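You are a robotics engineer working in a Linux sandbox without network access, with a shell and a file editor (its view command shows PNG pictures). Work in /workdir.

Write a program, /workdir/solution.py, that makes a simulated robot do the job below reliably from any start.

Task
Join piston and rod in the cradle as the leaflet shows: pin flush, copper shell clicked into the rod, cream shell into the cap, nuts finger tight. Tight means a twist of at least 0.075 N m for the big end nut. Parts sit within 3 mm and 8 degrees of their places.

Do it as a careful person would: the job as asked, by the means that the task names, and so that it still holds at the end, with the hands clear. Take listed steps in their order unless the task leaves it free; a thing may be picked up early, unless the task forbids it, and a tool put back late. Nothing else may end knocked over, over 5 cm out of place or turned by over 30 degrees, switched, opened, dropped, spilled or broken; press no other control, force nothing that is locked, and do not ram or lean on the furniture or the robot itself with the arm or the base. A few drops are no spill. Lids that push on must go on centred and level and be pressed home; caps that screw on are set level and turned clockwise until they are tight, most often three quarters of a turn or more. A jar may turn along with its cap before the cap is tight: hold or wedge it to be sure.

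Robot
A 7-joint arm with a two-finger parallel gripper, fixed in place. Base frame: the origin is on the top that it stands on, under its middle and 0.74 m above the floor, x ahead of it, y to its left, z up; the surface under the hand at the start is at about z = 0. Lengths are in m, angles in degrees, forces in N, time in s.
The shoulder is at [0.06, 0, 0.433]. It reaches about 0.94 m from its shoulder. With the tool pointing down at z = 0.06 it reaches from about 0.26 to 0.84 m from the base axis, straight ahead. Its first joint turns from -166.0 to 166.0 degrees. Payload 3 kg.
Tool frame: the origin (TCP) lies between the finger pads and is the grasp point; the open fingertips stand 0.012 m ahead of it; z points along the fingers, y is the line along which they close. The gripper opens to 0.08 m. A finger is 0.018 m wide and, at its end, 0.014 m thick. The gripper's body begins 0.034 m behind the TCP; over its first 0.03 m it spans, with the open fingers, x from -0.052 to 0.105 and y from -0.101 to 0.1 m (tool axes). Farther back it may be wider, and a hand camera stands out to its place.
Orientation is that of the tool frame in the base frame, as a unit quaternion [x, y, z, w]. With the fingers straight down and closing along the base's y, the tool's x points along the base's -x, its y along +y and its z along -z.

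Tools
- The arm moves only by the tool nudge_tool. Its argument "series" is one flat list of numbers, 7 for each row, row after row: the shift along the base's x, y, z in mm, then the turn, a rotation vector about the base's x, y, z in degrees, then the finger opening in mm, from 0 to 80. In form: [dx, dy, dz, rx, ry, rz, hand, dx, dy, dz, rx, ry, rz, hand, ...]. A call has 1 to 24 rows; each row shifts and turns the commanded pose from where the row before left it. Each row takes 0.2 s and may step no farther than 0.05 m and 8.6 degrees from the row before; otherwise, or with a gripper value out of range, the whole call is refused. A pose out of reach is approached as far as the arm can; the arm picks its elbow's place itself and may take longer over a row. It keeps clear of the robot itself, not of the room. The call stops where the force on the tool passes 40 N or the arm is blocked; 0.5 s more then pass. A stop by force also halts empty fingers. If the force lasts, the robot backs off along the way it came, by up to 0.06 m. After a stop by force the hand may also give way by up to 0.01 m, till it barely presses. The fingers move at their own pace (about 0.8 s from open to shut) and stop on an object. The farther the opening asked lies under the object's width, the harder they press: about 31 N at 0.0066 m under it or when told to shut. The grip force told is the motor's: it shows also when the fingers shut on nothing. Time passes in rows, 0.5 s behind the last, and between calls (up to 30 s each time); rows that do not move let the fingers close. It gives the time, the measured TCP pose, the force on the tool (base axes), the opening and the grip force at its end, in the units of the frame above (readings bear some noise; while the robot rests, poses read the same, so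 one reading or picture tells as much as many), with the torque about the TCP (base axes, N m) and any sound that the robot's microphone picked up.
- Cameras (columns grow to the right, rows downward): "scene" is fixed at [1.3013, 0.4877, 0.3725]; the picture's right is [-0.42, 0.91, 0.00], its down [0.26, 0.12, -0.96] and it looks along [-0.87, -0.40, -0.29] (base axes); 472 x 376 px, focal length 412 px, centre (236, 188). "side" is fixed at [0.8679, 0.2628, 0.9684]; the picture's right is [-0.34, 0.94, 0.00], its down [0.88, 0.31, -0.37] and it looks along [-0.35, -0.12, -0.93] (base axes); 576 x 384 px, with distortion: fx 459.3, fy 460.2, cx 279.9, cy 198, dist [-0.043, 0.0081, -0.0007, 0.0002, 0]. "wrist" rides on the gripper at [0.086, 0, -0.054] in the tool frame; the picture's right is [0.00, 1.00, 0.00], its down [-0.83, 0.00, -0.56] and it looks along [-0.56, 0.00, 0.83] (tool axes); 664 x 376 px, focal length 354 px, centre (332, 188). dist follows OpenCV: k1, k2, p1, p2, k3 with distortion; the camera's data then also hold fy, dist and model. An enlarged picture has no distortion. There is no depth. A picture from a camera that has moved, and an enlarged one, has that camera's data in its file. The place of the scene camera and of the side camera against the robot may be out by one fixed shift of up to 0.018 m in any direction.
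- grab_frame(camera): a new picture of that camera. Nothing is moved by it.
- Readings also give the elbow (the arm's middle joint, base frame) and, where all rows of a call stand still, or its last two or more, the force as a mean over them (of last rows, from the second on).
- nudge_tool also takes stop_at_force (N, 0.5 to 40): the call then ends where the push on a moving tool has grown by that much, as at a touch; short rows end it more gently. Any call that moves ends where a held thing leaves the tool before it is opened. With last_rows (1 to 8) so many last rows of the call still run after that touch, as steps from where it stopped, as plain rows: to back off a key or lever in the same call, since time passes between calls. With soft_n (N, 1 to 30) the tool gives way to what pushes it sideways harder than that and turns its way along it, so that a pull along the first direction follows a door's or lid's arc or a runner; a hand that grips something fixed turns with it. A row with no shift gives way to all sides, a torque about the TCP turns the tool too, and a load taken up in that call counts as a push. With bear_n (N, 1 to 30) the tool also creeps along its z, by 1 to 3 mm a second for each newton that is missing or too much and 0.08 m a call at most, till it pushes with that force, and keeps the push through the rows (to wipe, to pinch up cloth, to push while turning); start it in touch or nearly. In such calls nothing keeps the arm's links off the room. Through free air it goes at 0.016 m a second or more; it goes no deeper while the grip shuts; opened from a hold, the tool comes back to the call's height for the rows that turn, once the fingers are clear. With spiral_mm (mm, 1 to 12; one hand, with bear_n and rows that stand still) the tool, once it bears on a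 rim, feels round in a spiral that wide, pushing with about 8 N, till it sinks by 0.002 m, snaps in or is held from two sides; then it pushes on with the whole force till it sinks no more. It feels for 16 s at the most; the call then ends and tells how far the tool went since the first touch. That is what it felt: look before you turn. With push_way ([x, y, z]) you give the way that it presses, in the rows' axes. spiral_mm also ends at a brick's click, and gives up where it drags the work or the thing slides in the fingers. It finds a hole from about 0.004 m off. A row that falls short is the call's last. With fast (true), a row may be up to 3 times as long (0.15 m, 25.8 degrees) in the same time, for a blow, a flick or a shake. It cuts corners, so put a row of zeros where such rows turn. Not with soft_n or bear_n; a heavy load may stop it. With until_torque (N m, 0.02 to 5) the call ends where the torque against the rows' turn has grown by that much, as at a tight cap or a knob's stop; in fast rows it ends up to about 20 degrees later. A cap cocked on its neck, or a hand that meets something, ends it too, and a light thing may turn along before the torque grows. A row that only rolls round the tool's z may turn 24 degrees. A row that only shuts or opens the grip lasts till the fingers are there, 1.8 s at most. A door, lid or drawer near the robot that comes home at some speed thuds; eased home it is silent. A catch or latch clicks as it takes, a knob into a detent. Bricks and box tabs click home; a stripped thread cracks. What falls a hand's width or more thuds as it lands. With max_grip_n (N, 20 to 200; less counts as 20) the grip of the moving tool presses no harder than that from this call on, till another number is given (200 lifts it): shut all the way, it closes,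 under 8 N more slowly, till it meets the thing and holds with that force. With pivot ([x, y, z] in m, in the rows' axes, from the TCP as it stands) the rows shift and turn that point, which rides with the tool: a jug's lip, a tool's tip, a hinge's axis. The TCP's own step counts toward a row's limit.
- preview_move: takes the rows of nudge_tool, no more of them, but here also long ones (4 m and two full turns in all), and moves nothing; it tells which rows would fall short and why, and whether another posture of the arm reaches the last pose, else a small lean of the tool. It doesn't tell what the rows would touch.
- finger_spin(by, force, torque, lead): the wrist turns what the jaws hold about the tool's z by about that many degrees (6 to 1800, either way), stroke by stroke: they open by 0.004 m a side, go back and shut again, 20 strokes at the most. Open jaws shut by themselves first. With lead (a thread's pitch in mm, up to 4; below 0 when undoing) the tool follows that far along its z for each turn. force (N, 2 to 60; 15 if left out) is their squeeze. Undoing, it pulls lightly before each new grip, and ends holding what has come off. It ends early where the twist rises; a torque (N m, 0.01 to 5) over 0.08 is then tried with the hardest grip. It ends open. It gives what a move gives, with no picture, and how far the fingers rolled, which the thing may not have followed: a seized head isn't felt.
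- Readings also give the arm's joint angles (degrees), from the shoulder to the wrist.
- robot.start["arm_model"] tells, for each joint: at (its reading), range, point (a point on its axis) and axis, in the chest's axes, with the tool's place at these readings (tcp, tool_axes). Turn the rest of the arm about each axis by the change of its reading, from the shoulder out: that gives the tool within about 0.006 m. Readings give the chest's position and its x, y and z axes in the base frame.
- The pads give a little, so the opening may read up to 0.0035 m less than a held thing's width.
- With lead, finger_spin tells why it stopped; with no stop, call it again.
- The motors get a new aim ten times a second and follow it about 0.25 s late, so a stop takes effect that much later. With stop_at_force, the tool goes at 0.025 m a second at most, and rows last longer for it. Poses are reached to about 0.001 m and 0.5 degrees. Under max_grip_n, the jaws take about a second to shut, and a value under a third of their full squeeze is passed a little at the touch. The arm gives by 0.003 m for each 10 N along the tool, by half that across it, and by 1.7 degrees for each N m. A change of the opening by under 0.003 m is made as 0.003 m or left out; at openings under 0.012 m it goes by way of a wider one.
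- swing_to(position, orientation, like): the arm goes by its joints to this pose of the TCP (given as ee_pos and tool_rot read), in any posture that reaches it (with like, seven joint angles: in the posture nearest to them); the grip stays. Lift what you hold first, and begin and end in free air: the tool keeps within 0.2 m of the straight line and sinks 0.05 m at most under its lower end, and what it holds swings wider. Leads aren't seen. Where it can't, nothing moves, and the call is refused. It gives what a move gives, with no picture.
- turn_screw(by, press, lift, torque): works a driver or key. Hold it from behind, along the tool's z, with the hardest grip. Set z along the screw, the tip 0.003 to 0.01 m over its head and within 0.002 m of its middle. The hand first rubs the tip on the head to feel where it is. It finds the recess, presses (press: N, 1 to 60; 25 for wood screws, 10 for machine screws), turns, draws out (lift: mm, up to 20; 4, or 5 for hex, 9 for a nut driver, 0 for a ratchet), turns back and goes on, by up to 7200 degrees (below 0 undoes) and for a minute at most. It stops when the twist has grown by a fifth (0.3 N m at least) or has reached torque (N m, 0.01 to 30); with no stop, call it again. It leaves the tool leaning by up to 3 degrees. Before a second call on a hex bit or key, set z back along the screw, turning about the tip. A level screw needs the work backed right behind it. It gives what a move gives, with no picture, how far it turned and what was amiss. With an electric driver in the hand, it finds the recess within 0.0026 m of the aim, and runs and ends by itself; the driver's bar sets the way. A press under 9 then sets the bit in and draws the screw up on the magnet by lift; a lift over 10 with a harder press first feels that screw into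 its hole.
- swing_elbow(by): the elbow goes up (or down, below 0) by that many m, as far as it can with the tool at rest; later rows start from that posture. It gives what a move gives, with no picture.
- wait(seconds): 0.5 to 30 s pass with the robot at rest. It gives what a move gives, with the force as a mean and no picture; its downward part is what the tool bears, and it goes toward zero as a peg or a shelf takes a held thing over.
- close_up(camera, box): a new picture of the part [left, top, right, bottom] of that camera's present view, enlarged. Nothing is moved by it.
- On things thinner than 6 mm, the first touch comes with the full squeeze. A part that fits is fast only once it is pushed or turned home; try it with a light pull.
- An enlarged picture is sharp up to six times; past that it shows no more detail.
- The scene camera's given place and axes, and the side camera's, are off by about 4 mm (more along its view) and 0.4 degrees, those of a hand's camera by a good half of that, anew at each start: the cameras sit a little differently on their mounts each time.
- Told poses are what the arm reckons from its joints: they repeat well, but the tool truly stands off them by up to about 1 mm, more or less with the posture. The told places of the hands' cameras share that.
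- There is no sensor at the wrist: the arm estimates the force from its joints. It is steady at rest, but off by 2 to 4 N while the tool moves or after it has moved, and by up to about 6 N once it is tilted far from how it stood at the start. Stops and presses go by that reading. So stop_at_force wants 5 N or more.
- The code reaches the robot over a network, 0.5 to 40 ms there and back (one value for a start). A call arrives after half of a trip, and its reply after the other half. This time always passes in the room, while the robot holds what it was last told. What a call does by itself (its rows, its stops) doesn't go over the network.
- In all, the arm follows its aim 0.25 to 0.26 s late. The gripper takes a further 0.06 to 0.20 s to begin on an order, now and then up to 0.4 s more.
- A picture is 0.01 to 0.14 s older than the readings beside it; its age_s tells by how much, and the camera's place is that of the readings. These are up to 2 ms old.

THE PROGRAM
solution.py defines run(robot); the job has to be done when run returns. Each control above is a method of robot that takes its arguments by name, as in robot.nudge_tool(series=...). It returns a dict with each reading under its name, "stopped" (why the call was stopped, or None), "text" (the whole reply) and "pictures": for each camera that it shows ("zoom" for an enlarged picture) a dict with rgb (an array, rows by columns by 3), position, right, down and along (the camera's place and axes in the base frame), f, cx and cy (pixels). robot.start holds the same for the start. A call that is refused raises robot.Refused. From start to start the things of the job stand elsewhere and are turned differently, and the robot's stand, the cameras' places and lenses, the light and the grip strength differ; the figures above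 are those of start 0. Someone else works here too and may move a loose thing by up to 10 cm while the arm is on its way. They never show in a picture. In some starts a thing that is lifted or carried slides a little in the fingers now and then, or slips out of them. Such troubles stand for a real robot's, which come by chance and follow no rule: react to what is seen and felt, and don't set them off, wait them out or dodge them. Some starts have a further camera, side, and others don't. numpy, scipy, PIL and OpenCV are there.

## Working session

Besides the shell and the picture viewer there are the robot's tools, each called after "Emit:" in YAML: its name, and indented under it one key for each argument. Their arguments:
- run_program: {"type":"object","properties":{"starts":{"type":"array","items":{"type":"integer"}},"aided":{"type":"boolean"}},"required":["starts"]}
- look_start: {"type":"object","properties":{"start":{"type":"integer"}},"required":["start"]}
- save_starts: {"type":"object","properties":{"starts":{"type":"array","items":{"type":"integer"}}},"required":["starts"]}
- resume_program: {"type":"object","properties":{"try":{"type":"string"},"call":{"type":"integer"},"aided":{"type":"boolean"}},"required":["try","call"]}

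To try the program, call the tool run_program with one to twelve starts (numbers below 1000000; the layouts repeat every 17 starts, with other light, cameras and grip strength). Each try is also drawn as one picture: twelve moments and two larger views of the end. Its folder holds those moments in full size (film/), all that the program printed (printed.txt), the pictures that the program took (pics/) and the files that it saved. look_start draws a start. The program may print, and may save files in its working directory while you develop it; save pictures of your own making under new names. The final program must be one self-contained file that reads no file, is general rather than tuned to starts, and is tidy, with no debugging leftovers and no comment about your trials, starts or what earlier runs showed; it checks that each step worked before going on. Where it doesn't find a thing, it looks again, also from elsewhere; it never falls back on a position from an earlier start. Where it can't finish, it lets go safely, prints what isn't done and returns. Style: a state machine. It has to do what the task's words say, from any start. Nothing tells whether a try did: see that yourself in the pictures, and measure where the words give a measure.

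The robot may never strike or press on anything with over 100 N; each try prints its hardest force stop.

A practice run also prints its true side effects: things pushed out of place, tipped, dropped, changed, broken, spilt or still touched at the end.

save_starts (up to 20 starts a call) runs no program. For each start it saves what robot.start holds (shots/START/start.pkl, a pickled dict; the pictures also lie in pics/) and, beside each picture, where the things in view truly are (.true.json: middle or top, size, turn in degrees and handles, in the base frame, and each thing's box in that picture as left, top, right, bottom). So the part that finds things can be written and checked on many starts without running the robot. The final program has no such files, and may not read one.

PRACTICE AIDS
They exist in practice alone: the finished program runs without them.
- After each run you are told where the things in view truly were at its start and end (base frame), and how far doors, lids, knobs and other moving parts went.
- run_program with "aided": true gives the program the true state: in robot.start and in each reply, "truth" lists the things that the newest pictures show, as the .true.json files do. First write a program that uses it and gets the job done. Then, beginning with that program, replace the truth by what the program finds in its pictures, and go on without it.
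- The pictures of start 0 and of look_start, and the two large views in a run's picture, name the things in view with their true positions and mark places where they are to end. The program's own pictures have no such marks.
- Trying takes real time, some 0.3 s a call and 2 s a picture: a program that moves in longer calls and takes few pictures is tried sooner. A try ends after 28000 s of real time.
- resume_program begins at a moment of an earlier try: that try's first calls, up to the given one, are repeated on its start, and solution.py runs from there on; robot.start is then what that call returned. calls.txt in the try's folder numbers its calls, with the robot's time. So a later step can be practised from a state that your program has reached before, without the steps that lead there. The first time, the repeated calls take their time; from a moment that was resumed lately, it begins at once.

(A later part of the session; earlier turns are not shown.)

Emit:
run_program:
  starts: [0,2,7,11]

```text
start 0: the program ran to its end; ended at 383 s after 261 calls; force stops 0; side effects: none; picture: runs/025_start0/film.png
truly, at the start (base frame, m): slipper piston middle [0.349, 0.077, 0.036], turned -10.0 degrees; forged rod middle [0.379, -0.038, 0.022], turned -53.0 degrees; bright piston pin middle [0.604, 0.343, 0.02], turned -41.0 degrees; big end cap middle [0.53, 0.027, 0.027], turned 96.0 degrees; copper rod shell middle [0.49, 0.364, 0.023], turned -9.0 degrees; cream cap shell middle [0.545, 0.277, 0.023], turned -100.0 degrees; big end nut middle [0.648, 0.088, 0.007], turned -86.0 degrees; big end nut middle [0.757, 0.368, 0.007], turned -45.0 degrees; piston cradle middle [0.449, 0.173, 0.089], turned 45.0 degrees; piston job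 board middle [0.463, 0.159, 0.012], turned 45.0 degrees
truly, at the end (base frame, m): slipper piston middle [0.285, 0.102, 0.036], turned -13.0 degrees; forged rod middle [0.379, -0.038, 0.022], turned -52.0 degrees; bright piston pin middle [0.604, 0.343, 0.02], turned -44.0 degrees; big end cap middle [0.53, 0.027, 0.027], turned 96.0 degrees; copper rod shell middle [0.49, 0.364, 0.023], turned -9.0 degrees; cream cap shell middle [0.545, 0.277, 0.023], turned -100.0 degrees; big end nut middle [0.648, 0.088, 0.007], turned -86.0 degrees; big end nut middle [0.757, 0.368, 0.007], turned -45.0 degrees; piston cradle middle [0.449, 0.173, 0.089], turned 45.0 degrees; piston job board middle [0.463, 0.159, 0.012], turned 45.0 degrees; piston leaflet middle [0.296, 0.468, 0.133], turned 43.0 degrees
Setback: the piston is not where it seemed to be.
Setback: there is no clear way for the arm.
Setback: there is no clear way for the arm.
Setback: there is no clear way for the arm.
Setback: there is no clear way for the arm.
Setback: there is no clear way for the arm.
Setback: there is no clear way for the arm.
Setback: there is no clear way for the arm.
Not fitted: piston, rod, pin, copper shell, cream shell, cap, first nut, second nut.

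start 2: the program ran to its end; ended at 912 s after 725 calls; force stops 0; side effects: none; picture: runs/025_start2/film.png
truly, at the start (base frame, m): slipper piston middle [0.314, 0.18, 0.036], turned 161.0 degrees; forged rod middle [0.379, 0.033, 0.022], turned -54.0 degrees; bright piston pin middle [0.604, 0.414, 0.02], turned -42.0 degrees; big end cap middle [0.546, 0.16, 0.027], turned 88.0 degrees; copper rod shell middle [0.525, 0.401, 0.023], turned -59.0 degrees; cream cap shell middle [0.625, 0.208, 0.023], turned -143.0 degrees; big end nut middle [0.633, 0.543, 0.007], turned 97.0 degrees; big end nut middle [0.601, 0.311, 0.019], turned -44.0 degrees; piston cradle middle [0.449, 0.244, 0.089], turned 45.0 degrees; piston job board middle [0.463, 0.23, 0.012], turned 45.0 degrees; piston leaflet middle [0.179, 0.432, 0.133], turned 38.0 degrees
truly, at the end (base frame, m): slipper piston middle [0.449, 0.244, 0.069], turned -135.0 degrees; forged rod middle [0.443, 0.249, 0.132], turned -135.0 degrees; bright piston pin middle [0.45, 0.245, 0.071], turned 135.0 degrees; big end cap middle [0.438, 0.255, 0.19], turned -136.0 degrees; copper rod shell middle [0.44, 0.252, 0.164], turned 45.0 degrees; cream cap shell middle [0.438, 0.254, 0.186], turned 44.0 degrees; big end nut middle [0.498, 0.392, 0.019], turned 180.0 degrees; big end nut middle [0.601, 0.311, 0.019], turned -44.0 degrees; piston cradle middle [0.449, 0.244, 0.089], turned 45.0 degrees; piston job board middle [0.463, 0.23, 0.012], turned 45.0 degrees; piston leaflet middle [0.179, 0.432, 0.133], turned 38.0 degrees
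Setback: the fingers met something on their way to the first nut.
Setback: the first nut does not go in.
Setback: the first nut does not go in.
Setback: the first nut does not go in.
Setback: the first nut does not go in.
Setback: the first nut has slipped out of the fingers.
Not fitted: first nut, second nut.

start 7: the program ran to its end; ended at 1059 s after 843 calls; force stops 0; side effects: none; picture: runs/025_start7/film.png
truly, at the start (base frame, m): slipper piston middle [0.273, 0.211, 0.036], turned -168.0 degrees; forged rod middle [0.344, 0.068, 0.022], turned -52.0 degrees; bright piston pin middle [0.569, 0.449, 0.02], turned -41.0 degrees; big end cap middle [0.496, 0.183, 0.027], turned 169.0 degrees; copper rod shell middle [0.506, 0.374, 0.023], turned 141.0 degrees; cream cap shell middle [0.443, 0.435, 0.023], turned 18.0 degrees; big end nut middle [0.755, 0.339, 0.007], turned 176.0 degrees; big end nut middle [0.523, 0.1, 0.007], turned 127.0 degrees; piston leaflet middle [0.241, 0.549, 0.133], turned 52.0 degrees; piston cradle middle [0.414, 0.279, 0.089], turned 45.0 degrees; piston job board middle [0.428, 0.265, 0.012], turned 45.0 degrees
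truly, at the end (base frame, m): slipper piston middle [0.413, 0.28, 0.069], turned -135.0 degrees; forged rod middle [0.408, 0.285, 0.132], turned -135.0 degrees; bright piston pin middle [0.412, 0.279, 0.071], turned 135.0 degrees; big end cap middle [0.403, 0.29, 0.19], turned -134.0 degrees; copper rod shell middle [0.406, 0.288, 0.164], turned -135.0 degrees; cream cap shell middle [0.403, 0.29, 0.186], turned -133.0 degrees; big end nut middle [0.755, 0.339, 0.007], turned 176.0 degrees; big end nut middle [0.523, 0.097, 0.007], turned 126.0 degrees; piston cradle middle [0.413, 0.279, 0.089], turned 45.0 degrees; piston job board middle [0.428, 0.265, 0.012], turned 45.0 degrees; piston leaflet middle [0.241, 0.549, 0.133], turned 52.0 degrees
Setback: the first nut does not go in.
Setback: the first nut does not go in.
Setback: the first nut does not go in.
Setback: the first nut does not go in.
Setback: the first nut does not go in.
Setback: the first nut does not go in.
Setback: the first nut does not go in.
Setback: the first nut does not go in.
Not fitted: first nut, second nut.

start 11: the program ran to its end; ended at 1170 s after 628 calls; force stops 0; side effects: none; picture: runs/025_start11/film.png
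truly, at the start (base frame, m): slipper piston middle [0.23, -0.14, 0.036], turned 0.0 degrees; forged rod middle [0.241, -0.245, 0.022], turned -98.0 degrees; bright piston pin middle [0.67, -0.135, 0.02], turned -87.0 degrees; big end cap middle [0.581, -0.101, 0.027], turned -57.0 degrees; copper rod shell middle [0.598, -0.176, 0.023], turned 74.0 degrees; cream cap shell middle [0.622, -0.354, 0.011], turned 136.0 degrees; big end nut middle [0.507, -0.283, 0.019], turned 94.0 degrees; big end nut middle [0.453, -0.336, 0.007], turned 57.0 degrees; piston leaflet middle [0.446, 0.127, 0.133], turned -5.0 degrees; crane pump handle middle [0.88, 0.382, 0.374], turned to -0.0 degrees (shut 0.0, open 40.0)
truly, at the end (base frame, m): slipper piston middle [0.44, -0.146, 0.069], turned 0.0 degrees; forged rod middle [0.44, -0.138, 0.132], turned 180.0 degrees; bright piston pin middle [0.439, -0.146, 0.071], turned -90.0 degrees; big end cap middle [0.441, -0.13, 0.19], turned 1.0 degrees; copper rod shell middle [0.44, -0.134, 0.164], turned 180.0 degrees; cream cap shell middle [0.441, -0.131, 0.186], turned -179.0 degrees; big end nut middle [0.507, -0.283, 0.019], turned 94.0 degrees; big end nut middle [0.441, -0.1, 0.198], turned 14.0 degrees; piston cradle middle [0.44, -0.145, 0.089], turned 0.0 degrees; piston job board middle [0.44, -0.165, 0.012], turned 0.0 degrees; piston leaflet middle [0.446, 0.127, 0.133], turned -5.0 degrees
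truly, parts that move: crane pump handle turns from 0 (shut) to 40 (open) degrees: -0 at the start, -0 to -0 on the way, -0 at the end
Setback: the copper shell has slipped out of the fingers.
Setback: the fingers met something on their way to the second nut.
Setback: the fingers met something on their way to the second nut.
Setback: the fingers met something on their way to the second nut.
Setback: the fingers met something on their way to the second nut.
Setback: the fingers met something on their way to the second nut.
Setback: the fingers met something on their way to the second nut.
Setback: the fingers met something on their way to the second nut.
Setback: the fingers met something on their way to the second nut.
Not fitted: second nut.
```

```bash
cd /workdir; grep -v "redness\|== saved" runs/025_start11/log.txt | cut -c1-230 | sed -n 9,200p | head -150
```

```text
  measure piston [109, 113] 0.81/249 [-209.92    4.38   35.65] up [-0.  0.  1.] moved [ 0.02 -0.17 -0.09]
plan SeatPiston piston cost 3.0 w54 tilt -28 > -28 [ -64.   23.   14.  163.   37.   20. -177.] [ -31.   28.   -0.  136.   41.   38. -158.]
  track piston [120] 0.74/69 moved [ 0.13 -0.35  0.09] [-0.3   0.05 -0.11] sway [-0.  0. -0.]
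  track piston [127] 0.60/23 moved [0.07 0.86 0.01] [ 0.95 -0.   -0.02] sway [-0.06 -0.05  0.  ]
  track piston [129] 0.69/29 moved [-0.13  0.54  0.54] [ 1.97  0.01 -0.04] sway [-0.24 -0.03  0.17]
 #132 nudge_tool [ -0.   -0.  -12.2   0.    0.    0. ] g0 {'stop_at_force': 6} [ 440.1 -148.5   81.6] F [3.1, 0.7, -1.3] T [0.07, 0.31, -0.06] o54.0/35.9  stopped in row 4: FORCE's line, as far along as the tool got 
enter piston (0, 0) 5.98
  track piston [134] 0.61/23 moved [-0.08 -0.05 -0.25] [-0.69 -0.02 -0.02] sway [-0.2   0.15  0.13]
 #137 nudge_tool [ -0.   -0.  -12.2   0.    0.    0. ] g0 {'stop_at_force': 6} [ 439.9 -148.6   81.3] F [2.8, 0.9, -2.4] T [0.18, -0.01, -0.06] o54.0/36.0  stopped in row 5: FORCE's line, as far along as the tool got 
enter piston (0, 0) 5.49
  track piston [140] 0.59/22 moved [ 0.09  0.22 -0.29] [-0.02 -0.02  0.02] sway [-0.2   0.11  0.19]
 #143 nudge_tool [ -0.   -0.  -12.2   0.    0.    0. ] g0 {'stop_at_force': 6} [ 440.  -149.4   81.9] F [1.0, 0.6, -0.2] T [0.13, 0.25, -0.06] o54.0/36.2  stopped in row 5: FORCE's line, as far along as the tool got 
enter piston (0.8, 0) 5.75
  track piston [145] 0.65/27 moved [-0.09  0.17  0.26] [-1.07 -0.   -0.01] sway [-0.2   0.15  0.23]
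 #147 nudge_tool [ -0.   -0.  -12.2   0.    0.    0. ] g0 {'stop_at_force': 6} [ 439.6 -148.8   77.9] F [1.8, -0.5, -1.2] T [0.05, 0.36, -0.09] o54.0/35.8  stopped in row 5: FORCE's line, as far along as the tool got 
enter piston (-0.8, 0) 2.12
  track piston [154, 156] 0.75/202 moved [-0.31  0.06  0.37] [-0.12  0.14  0.36] sway [0.09 0.1  0.28]
inspect piston [-0.37  0.01  0.37] [-0.12  0.14  0.36]
  measure rod [159, 162] 0.77/316 [-198.62 -100.5    21.89] up [-1.  0.  0.] moved [-0.07 -0.24  0.2 ]
plan StandRod rod cost 4.0 w25.8 tilt -14 > 76 [ -81.   30.   20.  152.  -74.   23. -169.] [-14.  49.  -0.  95. -14. 111. -12.]
  track rod [165] 0.69/114 moved [-0.08 -0.06 -0.61] [ 0.11 -0.04  0.07] sway [ 0.  0. -0.]
  track rod [176] 0.67/80 moved [ 0.33 -0.17 -0.17] [ 0.14  0.25 -0.07] sway [ 0.02 -0.16  0.  ]
  track rod [178] 0.64/72 moved [-0.07 -0.01  0.1 ] [-0.01 -0.28 -0.01] sway [-0.01  0.05  0.02]
enter rod (0, 0) 0.37
lean 0.45118605703050035 (np.float64(0.45118605703050035), np.float64(0.6065779394472728))
  track rod [188, 190] 0.70/228 moved [ 0.49  0.41 -0.58] [0.01 0.27 0.19] sway [-0.19  0.14  0.36]
inspect rod [ 0.19  0.42 -0.57] [0.01 0.27 0.19]
  measure pin [193, 196] 0.81/266 [230.16  10.28  20.45] up [0. 0. 1.] moved [-0.01  0.2  -0.02]
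plan InsertPin pin cost 3.6 w16 tilt -20 > -20 [ -23.   65.   18.   70.  -22.   67. -180.] [ -38.   40.   22.  118.  -28.   48. -175.]
  track pin [202] 0.88/152 moved [ 0.01 -0.06  0.17] [0.02 0.13 0.08] sway [ 0. -0. -0.]
  track pin [210] 0.82/91 moved [0.13 0.13 0.25] [-0.01  0.34  0.41] sway [ 0.01 -0.06 -0.03]
  track pin [212] 0.88/103 moved [ 0.55 -0.37 -0.2 ] [-0.03  0.24 -0.27] sway [ 0.04 -0.16  0.  ]
enter pin (0, 0) 0.93
pin left 1.5067733231818166
  track pin [230, 234] 0.91/148 moved [-0.47 -0.   -0.04] [ 0.    0.01 -0.01] sway [-0.11  0.25  0.26]
inspect pin [-0.47 -0.   -0.04] [ 0.    0.01 -0.01]
  measure copper shell [238, 241] 0.94/537 [158.44 -30.81  22.6 ] up [-0. -0.  1.] moved [ 0.11  0.2  -0.05]
plan ClickShell copper shell cost 2.3 w19.6 tilt 0 > 7 [-21.  43.   3. 118.  -5.  19.   2.] [-26.   2.   7. 157. -20.  20. -90.]
  track copper shell [244] 0.99/221 moved [ 0.27  0.2  -0.16] [ 0.14 -0.04  0.02] sway [-0.  0.  0.]
 #250 swing_to   [ 602.5 -178.5  287.9] F [1.4, -0.3, -0.6] T [-0.01, 0.2, 0.0] o0.0/27.9 [-22, 15, 4, 122, -2, 43, 0] the held thing left the tool; the commanded pose is now the measured one ['heard: thud', 'stopped: the held thi
Setback: the copper shell has slipped out of the fingers.
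  measure copper shell [285, 289] 0.90/500 [155.81 -30.96  22.58] up [-0. -0.  1.] moved [-0.52 -0.06  2.08]
  measure copper shell [291, 293] 0.86/456 [156.22 -30.86  22.59] up [0. 0. 1.] moved [0.41 0.11 0.02]
plan ClickShell copper shell cost 2.4 w19.6 tilt -0 > 7 [ -4.  44. -12. 118.  24.  21. -20.] [-26.   2.   7. 157. -20.  20. -90.]
  track copper shell [298] 0.97/215 moved [ 0.09  0.37 -0.23] [-0.14 -0.03  0.06] sway [-0.  0.  0.]
  track copper shell [306] 0.99/100 moved [ 0.04 -0.14  0.07] [-0.21  0.08  0.02] sway [-0.04  0.01 -0.01]
  track copper shell [308] 0.95/86 moved [0.2  0.49 0.7 ] [1.53 0.09 0.2 ] sway [-0.12  0.2   0.1 ]
enter copper shell (0, 0) 0.59
 #314 nudge_tool [ -0.09  -2.19 -17.87   0.     0.     0.  ] g0 {'stop_at_force': 5} [ 440.6 -132.1  170.5] F [2.0, 0.3, 0.5] T [-0.05, 0.15, 0.08] o0.0/27.8  stopped in row 8: FORCE's line, as far along as the tool got ['heard: s
press [0.48 0.97 7.52] [ 0.   0.3 -0.1] heard: snap
  track copper shell [318, 322] 0.92/418 moved [-0.14 -0.22 -0.07] [-0.11 -0.03 -0.34] sway [ 0.42  0.37 -0.03]
inspect copper shell [-0.15 -0.2  -0.07] [-0.11 -0.03 -0.34]
  measure cap [326, 331] 0.77/250 [141.22  44.02  27.22] up [-0. -0. -1.] moved [ 0.17 -0.16  0.23]
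  measure cream shell [333, 336] 0.91/505 [ 182.8  -209.03   10.68] up [-0. -0.  1.] moved [ 0.21 -0.02 -0.16]
plan ClickShell cream shell cost 0.8 w19.6 tilt 0 > -0 [-30.  55.  -2.  94.   4.  31. -81.] [ 11.  40. -17. 125.  35.  20. -69.]
  track cream shell [339] 0.95/209 moved [-0.3  -0.15  0.2 ] [-0.2   0.01  0.06] sway [ 0. -0. -0.]
  track cream shell [347] 0.99/100 moved [-0.06  0.19  0.14] [-0.24 -0.03  0.  ] sway [ 0.02 -0.06 -0.01]
  track cream shell [349] 0.97/97 moved [ 0.04 -0.01 -0.06] [-0.38 -0.    0.11] sway [-0.16  0.08  0.04]
enter cream shell (0, 0) 0.39
 #356 nudge_tool [  0.   0. -18.   0.   0.   0.] g0 {'stop_at_force': 5} [ 582.4 -100.8   38.7] F [0.7, -0.2, 0.8] T [0.02, 0.16, 0.02] o0.0/27.9  stopped in row 7: FORCE's line, as far along as the tool got 
press [1.35 0.22 9.14] [ 0.2 -0.2  1.1] 
press [1.25 0.42 8.94] [-0.5 -1.1  4.9] 
press [1.15 0.02 8.64] [-0.5 -1.3  6.5] 
press [0.95 0.02 8.64] [-1.2 -0.4 10.9] 
press [ 1.25 -0.18  8.44] [-2.6  0.  16. ] 
press [ 1.45 -0.38  7.94] [-5.1  0.4 21.5] 
 #362 nudge_tool [-0.77  0.06 -2.    0.    0.    0.  ] g0  [ 582.  -101.1   36.8] F [-3.3, 0.8, 23.8] T [0.17, 0.08, -0.01] o0.0/28.1   ['heard: snap']
press [ 0.95 -0.08  7.24] [-3.8  0.8 24.1] heard: snap
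  track cream shell [366, 370] 0.98/504 moved [0.18 0.09 0.02] [-0.18  0.16 -0.71] sway [-0.05 -0.4  -0.01]
inspect cream shell [0.21 0.12 0.02] [-0.18  0.16 -0.71]
  measure cap [372, 376] 0.86/325 [141.54  44.18  27.3 ] up [-0.  0. -1.] moved [0.32 0.17 0.09]
plan LayDown cap cost 6.5 w74.8 tilt 52 > -28 [-24.  63.   1.  78.  26.  86.  21.] [ -27.   50.    2.  100.   33.   48. -141.]
  track cap [382] 0.88/170 moved [0.04 0.08 0.22] [ 0.03  0.33 -0.12] sway [-0. -0.  0.]
  track cap [391] 0.84/150 moved [ 0.94 -0.02  0.31] [0.01 3.48 0.04] sway [-0.03 -0.04  0.01]
  measure cap [399, 402] 0.82/298 [179.66 -51.24  21.83] up [-1. -0.  0.] moved [-0.34 -1.24 -0.18]
  measure cap [404, 407] 0.82/298 [179.7  -51.16  22.1 ] up [-1. -0.  0.] moved [0.04 0.08 0.27]
plan FitCap cap cost 1.7 w74.8 tilt -22 > 68 [ 24.  56. -35. 115.  21.  18.  73.] [-10.  34.  -0. 106. -13. 107.  -1.]
  track cap [413] 0.73/101 moved [ 0.29  0.04 -0.59] [-0.06 -0.13  0.01] sway [0. 0. 0.]
 #416 nudge_tool [ -0.31 -10.48 -25.96   0.     0.     0.  ] g80 {'stop_at_force': 7} [ 619.8 -199.3   26.8] F [0.9, -0.4, 0.1] T [-0.02, 0.2, -0.02] o80.1/0.1  stopped in row 12: FORCE's line, as far along as the tool got 
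  track cap [423] 0.67/72 moved [ 0.56 -0.07 -0.35] [-0.01 -0.57 -0.17] sway [ 0.04 -0.06  0.03]
  track cap [425] 0.68/76 moved [-0.12 -0.19 -0.01] [-0.04  0.05  0.03] sway [-0.01 -0.01  0.01]
enter cap (0, 0) 0.58
  track cap [433, 437] 0.66/173 moved [0.32 0.63 0.23] [-0.52 -0.28  0.35] sway [0.06 0.07 0.23]
inspect cap [0.39 0.5  0.23] [-0.52 -0.28  0.35]
  measure first nut [440, 443] 0.90/368 [  13.6  -191.58    6.55] up [-0.  0.  1.] moved [-0.12  0.12  0.39]
plan RunNut first nut cost 2.4 w13 tilt -0 > 7 [-64.  42.  18. 125. -41.  18. -98.] [ -13.   -7.    0.  158.  -14.   29. -120.]
  track first nut [448] 0.86/160 moved [0.04 0.05 0.08] [0.01 0.02 0.01] sway [-0. -0. -0.]
  track first nut [457] 0.81/106 moved [-0.08  0.08  0.19] [-0.37 -0.22  0.  ] sway [ 0.03 -0.   -0.01]
  track first nut [459] 0.80/103 moved [-0.38  0.79 -0.84] [ 0.58  0.28 -0.01] sway [ 0.04 -0.18  0.03]
 #461 nudge_tool [-0.03 -0.79 -6.45  0.    0.    0.  ] g0 {'stop_at_force': 6} [441.  -97.3 219.1] F [2.2, 0.3, 1.0] T [-0.02, 0.32, 0.08] o12.0/36.2  stopped in row 3: FORCE's line, as far along as the tool got 
enter first nut (0, 0) 1.51
 #462 finger_spin  {'by': 1440, 'lead': 1.25, 'torque': 0.15} [440.1 -98.  214.6] F [0.4, 1.8, 0.2] T [-0.06, 0.12, 0.16] o20.4/0.1   ['fingers rolled: 1110.0', 'strokes: 7']
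spin 1440 [-0.26 -0.99 16.91] -0.6008593457342554 {'stopped': None, 'clock': 680.0, 'force': [0.4, 1.8, 0.2], 'mean force': [0.48, 1.89, 0.15], 'wrist_torque': [-0.06, 0.12, 0.16], 'opening': 0.0204, 'grasp_force': 0.1, 'joint ang
  track first nut [463] 0.87/159 moved [-0.29 -0.16 -3.37] [-0.16 -0.1  29.53] sway [-0.2  -0.05  0.07]
nut at [-0.05 -0.35  4.11] 0.8717105263157895
 #465 finger_spin  {'by': np.float64(24.399140654265743), 'lead': 1.25, 'torque': 0.15} [440.5 -98.  214.3] F [0.5, 1.4, 1.4] T [-0.24, 0.12, 0.0] o21.3/0.1   ['fingers rolled: 24.0', 'strokes: 1']
spin 24.399140654265743 [ 0.14 -0.95 16.61] 35.72301913116016 {'stopped': None, 'clock': 693.1, 'force': [0.5, 1.4, 1.4], 'mean force': [0.51, 1.31, 1.39], 'wrist_torque': [-0.24, 0.12, 0.0], 'opening': 0.0213, 'grasp_force': 0.1,
clock: 693.1
ee_pos: [0.4405, -0.098, 0.2143]
tool_rot: [0.455, 0.889, -0.054, 0.026]
force: [0.5, 1.4, 1.4]
mean force: [0.51, 1.31, 1.39]
wrist_torque: [-0.24, 0.12, 0.0]
opening: 0.0213
grasp_force: 0.1
joint angles: [-8.8, 0.7, -6.0, 157.9, -19.0, 20.8, 57.2]
elbow: [0.1441, -0.0221, 0.748]
chest position: [0.0, 0.0, 0.4331]
chest axes: [[1.0, 0.0, 0.0], [0.0, 1.0, 0.0], [0.0, 0.0, 1.0]]
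fingers rolled: 24.0
strokes: 1
 #468 finger_spin  {'by': 60, 'lead': 1.25, 'torque': 0.15} [440.7 -98.6 213.9] F [1.3, 0.8, 0.1] T [-0.1, 0.15, -0.01] o21.3/0.1   ['fingers rolled: 60.0', 'strokes: 2']
spin 60 [ 0.34 -1.5  16.14] 35.997693520792716 {'stopped': None, 'clock': 708.2, 'force': [1.3, 0.8, 0.1], 'mean force': [1.26, 0.82, 0.15], 'wrist_torque': [-0.1, 0.15, -0.01], 'opening': 0.0213, 'grasp_force': 0.1, 'joint angles
 #470 finger_spin  {'by': 60, 'lead': 1.25, 'torque': 0.15} [440.3 -97.7 213.5] F [1.1, -0.4, 0.2] T [-0.01, 0.16, -0.04] o21.3/0.0   ['fingers rolled: 60.0', 'strokes: 2']
spin 60 [-0.06 -0.56 15.86] 35.92275933124798 {'stopped': None, 'clock': 722.1, 'force': [1.1, -0.4, 0.2], 'mean force': [1.06, -0.37, 0.17], 'wrist_torque': [-0.01, 0.16, -0.04], 'opening': 0.0213, 'grasp_force': 0.0, 'joint angl
 #472 finger_spin  {'by': 60, 'lead': 1.25, 'torque': 0.15} [440.3 -97.8 214.8] F [0.3, -0.3, -0.8] T [0.01, 0.16, 0.1] o21.3/0.0   ['fingers rolled: 60.0', 'strokes: 2']
spin 60 [-0.06 -0.82 17.13] 35.93301495141277 {'stopped': None, 'clock': 735.8, 'force': [0.3, -0.3, -0.8], 'mean force': [0.33, -0.32, -0.81], 'wrist_torque': [0.01, 0.16, 0.1], 'opening': 0.0213, 'grasp_force': 0.0, 'joint angle
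 #474 finger_spin  {'by': 60, 'lead': 1.25, 'torque': 0.15} [439.6 -97.7 214.5] F [1.5, -0.1, 0.3] T [0.02, 0.18, 0.0] o21.3/0.0   ['fingers rolled: 60.0', 'strokes: 2']
spin 60 [-0.76 -0.68 16.84] 35.837109176831014 {'stopped': None, 'clock': 750.0, 'force': [1.5, -0.1, 0.3], 'mean force': [1.56, -0.09, 0.34], 'wrist_torque': [0.02, 0.18, 0.0], 'opening': 0.0213, 'grasp_force': 0.0, 'joint angles
 #477 finger_spin  {'by': 60, 'lead': 1.25, 'torque': 0.15} [439.6 -98.  215. ] F [0.2, 0.4, 0.6] T [-0.04, -0.01, 0.0] o21.3/0.0   ['fingers rolled: 60.0', 'strokes: 2']
spin 60 [-0.77 -1.04 17.3 ] 36.077342944066295 {'stopped': None, 'clock': 764.5, 'force': [0.2, 0.4, 0.6], 'mean force': [0.22, 0.51, 0.57], 'wrist_torque': [-0.04, -0.01, 0.0], 'opening': 0.0213, 'grasp_force': 0.0, 'joint angles
  track first nut [478] 0.85/152 moved [ 0.12  0.09 -1.57] [  0.04  -0.02 -22.54] sway [0.39 0.11 0.09]
nut at [ 0.01 -0.22  2.55] 0.8514851485148515
 #480 finger_spin  {'by': 60, 'lead': 1.25, 'torque': 0.15} [438.8 -97.  214.8] F [0.7, 1.1, -0.1] T [-0.11, 0.14, 0.13] o21.3/0.1   ['fingers rolled: 60.0', 'strokes: 2']
spin 60 [-1.56 -0.02 17.22] 36.093196754732396 {'stopped': None, 'clock': 778.4, 'force': [0.7, 1.1, -0.1], 'mean force': [0.68, 1.16, -0.12], 'wrist_torque': [-0.11, 0.14, 0.13], 'opening': 0.0213, 'grasp_force': 0.1, 'joint angl
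 #483 finger_spin  {'by': 60, 'lead': 1.25, 'torque': 0.15} [439.6 -96.8 214.4] F [1.3, -0.7, 0.0] T [0.08, 0.24, 0.07] o21.3/0.0   ['fingers rolled: 60.0', 'strokes: 2']
spin 60 [-0.76  0.23 16.85] 35.83351396879513 {'stopped': None, 'clock': 793.3, 'force': [1.3, -0.7, 0.0], 'mean force': [1.29, -0.66, -0.01], 'wrist_torque': [0.08, 0.24, 0.07], 'opening': 0.0213, 'grasp_force': 0.0, 'joint angle
 #486 finger_spin  {'by': 60, 'lead': 1.25, 'torque': 0.15} [439.2 -97.9 214.4] F [1.0, -0.2, -0.6] T [0.09, 0.11, 0.15] o21.3/0.1   ['fingers rolled: 60.0', 'strokes: 2']
spin 60 [-1.16 -0.86 16.72] 36.08671885395007 {'stopped': None, 'clock': 808.4, 'force': [1.0, -0.2, -0.6], 'mean force': [1.05, -0.12, -0.59], 'wrist_torque': [0.09, 0.11, 0.15], 'opening': 0.0213, 'grasp_force': 0.1, 'joint angl
 #489 finger_spin  {'by': 60, 'lead': 1.25, 'torque': 0.15} [439.5 -97.7 214.7] F [0.6, 0.7, 1.1] T [-0.01, 0.13, 0.11] o21.3/0.0   ['fingers rolled: 60.0', 'strokes: 2']
spin 60 [-0.86 -0.7  17.04] 35.944626145578624 {'stopped': None, 'clock': 823.5, 'force': [0.6, 0.7, 1.1], 'mean force': [0.67, 0.76, 1.03], 'wrist_torque': [-0.01, 0.13, 0.11], 'opening': 0.0213, 'grasp_force': 0.0, 'joint angles
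 #492 finger_spin  {'by': 60, 'lead': 1.25, 'torque': 0.15} [439.5 -97.7 214.3] F [1.7, 0.3, -0.1] T [0.01, 0.28, 0.01] o21.3/0.0   ['fingers rolled: 60.0', 'strokes: 2']
spin 60 [-0.86 -0.65 16.65] 35.67958549617229 {'stopped': None, 'clock': 838.0, 'force': [1.7, 0.3, -0.1], 'mean force': [1.82, 0.32, -0.13], 'wrist_torque': [0.01, 0.28, 0.01], 'opening': 0.0213, 'grasp_force': 0.0, 'joint angles
 #495 finger_spin  {'by': 60, 'lead': 1.25, 'torque': 0.15} [439.1 -97.6 214.8] F [2.1, 0.1, 0.4] T [0.09, 0.25, -0.03] o21.3/0.1   ['fingers rolled: 60.0', 'strokes: 2']
spin 60 [-1.26 -0.62 17.15] 35.84389966403465 {'stopped': None, 'clock': 852.7, 'force': [2.1, 0.1, 0.4], 'mean force': [2.13, 0.14, 0.4], 'wrist_torque': [0.09, 0.25, -0.03], 'opening': 0.0213, 'grasp_force': 0.1, 'joint angles':
  track first nut [496] 0.88/160 moved [-0.13 -0.05 -1.36] [-0.13  0.09 -1.21] sway [ 0.24  0.15 -0.02]
nut at [-0.1  -0.29  1.19] 0.875
 #499 finger_spin  {'by': 60, 'lead': 1.25, 'torque': 0.15} [438.9 -97.3 214.3] F [1.6, 0.1, -0.6] T [0.1, 0.31, 0.13] o21.3/0.2   ['fingers rolled: 60.0', 'strokes: 2']
spin 60 [-1.46 -0.26 16.69] 35.735305101228306 {'stopped': None, 'clock': 867.9, 'force': [1.6, 0.1, -0.6], 'mean force': [1.69, 0.25, -0.56], 'wrist_torque': [0.1, 0.31, 0.13], 'opening': 0.0213, 'grasp_force': 0.2, 'joint angles
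 #502 finger_spin  {'by': 60, 'lead': 1.25, 'torque': 0.15} [439.3 -98.  214.8] F [0.7, -0.6, -0.8] T [0.02, 0.16, 0.03] o21.3/0.1   ['fingers rolled: 60.0', 'strokes: 2']
spin 60 [-1.06 -1.01 17.1 ] 35.829785583510215 {'stopped': None, 'clock': 882.6, 'force': [0.7, -0.6, -0.8], 'mean force': [0.76, -0.54, -0.68], 'wrist_torque': [0.02, 0.16, 0.03], 'opening': 0.0213, 'grasp_force': 0.1, 'joint ang
 #505 finger_spin  {'by': 60, 'lead': 1.25, 'torque': 0.15} [439.9 -97.5 214.1] F [1.2, 0.2, 1.5] T [0.05, 0.04, 0.14] o21.3/0.0   ['fingers rolled: 60.0', 'strokes: 2']
spin 60 [-0.46 -0.43 16.47] 35.73233883430566 {'stopped': None, 'clock': 897.3, 'force': [1.2, 0.2, 1.5], 'mean force': [1.3, 0.17, 1.51], 'wrist_torque': [0.05, 0.04, 0.14], 'opening': 0.0213, 'grasp_force': 0.0, 'joint angles': 
 #508 finger_spin  {'by': 60, 'lead': 1.25, 'torque': 0.15} [439.4 -97.5 213.6] F [2.1, 0.0, -0.2] T [0.03, 0.31, 0.04] o21.3/0.2   ['fingers rolled: 60.0', 'strokes: 2']
spin 60 [-0.96 -0.37 15.97] 35.42651278994896 {'stopped': None, 'clock': 912.1, 'force': [2.1, 0.0, -0.2], 'mean force': [2.2, 0.05, -0.16], 'wrist_torque': [0.03, 0.31, 0.04], 'opening': 0.0213, 'grasp_force': 0.2, 'joint angles'
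 #511 finger_spin  {'by': 60, 'lead': 1.25, 'torque': 0.15} [438.5 -97.6 214.2] F [1.3, 0.4, -0.9] T [-0.06, 0.19, 0.02] o21.3/0.1   ['fingers rolled: 60.0', 'strokes: 2']
spin 60 [-1.86 -0.54 16.55] 35.676778687589106 {'stopped': None, 'clock': 927.4, 'force': [1.3, 0.4, -0.9], 'mean force': [1.61, 0.35, -0.97], 'wrist_torque': [-0.06, 0.19, 0.02], 'opening': 0.0213, 'grasp_force': 0.1, 'joint angl
 #514 finger_spin  {'by': 60, 'lead': 1.25, 'torque': 0.15} [438.4 -96.9 214.3] F [1.3, 1.1, -0.9] T [-0.02, 0.27, 0.11] o21.3/0.1   ['fingers rolled: 60.0', 'strokes: 2']
spin 60 [-1.96  0.14 16.74] 35.68351732951335 {'stopped': None, 'clock': 942.7, 'force': [1.3, 1.1, -0.9], 'mean force': [1.35, 1.15, -0.73], 'wrist_torque': [-0.02, 0.27, 0.11], 'opening': 0.0213, 'grasp_force': 0.1, 'joint angle
  track first nut [515] 0.86/156 moved [ 0.01  0.   -1.24] [0.03 0.06 0.07] sway [ 0.06  0.17 -0.06]
```

```bash
cd /workdir && wc -l src/*.py dev/*.py && cat build.sh
```

```text
   245 src/a_geometry.py
    81 src/b_models.py
   285 src/c_vision.py
   265 src/d_arm.py
   150 src/e_bench.py
   180 src/f_sight.py
   166 src/g_hand.py
   405 src/h_steps.py
    98 src/i_job.py
    13 dev/e1.py
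    30 dev/e2.py
    31 dev/e3.py
    10 dev/e4.py
    20 dev/e5.py
     8 dev/ed.py
   119 dev/harness.py
    17 dev/lay.py
    44 dev/mo.py
    13 dev/mont.py
    41 dev/off.py
    51 dev/pfit.py
    12 dev/r1.py
    10 dev/r2.py
    26 dev/r3.py
     4 dev/r4.py
     1 dev/r5.py
    19 dev/r6.py
  1875 dev/sol.py
     7 dev/sv.py
    18 dev/t1.py
    20 dev/t10.py
    10 dev/t11.py
    15 dev/t12.py
    16 dev/t13.py
    11 dev/t14.py
    13 dev/t15.py
    24 dev/t16.py
    15 dev/t17.py
    21 dev/t18.py
    11 dev/t19.py
    16 dev/t2.py
    42 dev/t3.py
    25 dev/t4.py
    15 dev/t5.py
    11 dev/t6.py
    21 dev/t7.py
    12 dev/t8.py
    10 dev/t9.py
   113 dev/vis0.py
  4665 total
#!/bin/bash
cd /workdir
cat src/*.py "$@" > solution.py
cat src/*.py > dev/sol.py
```

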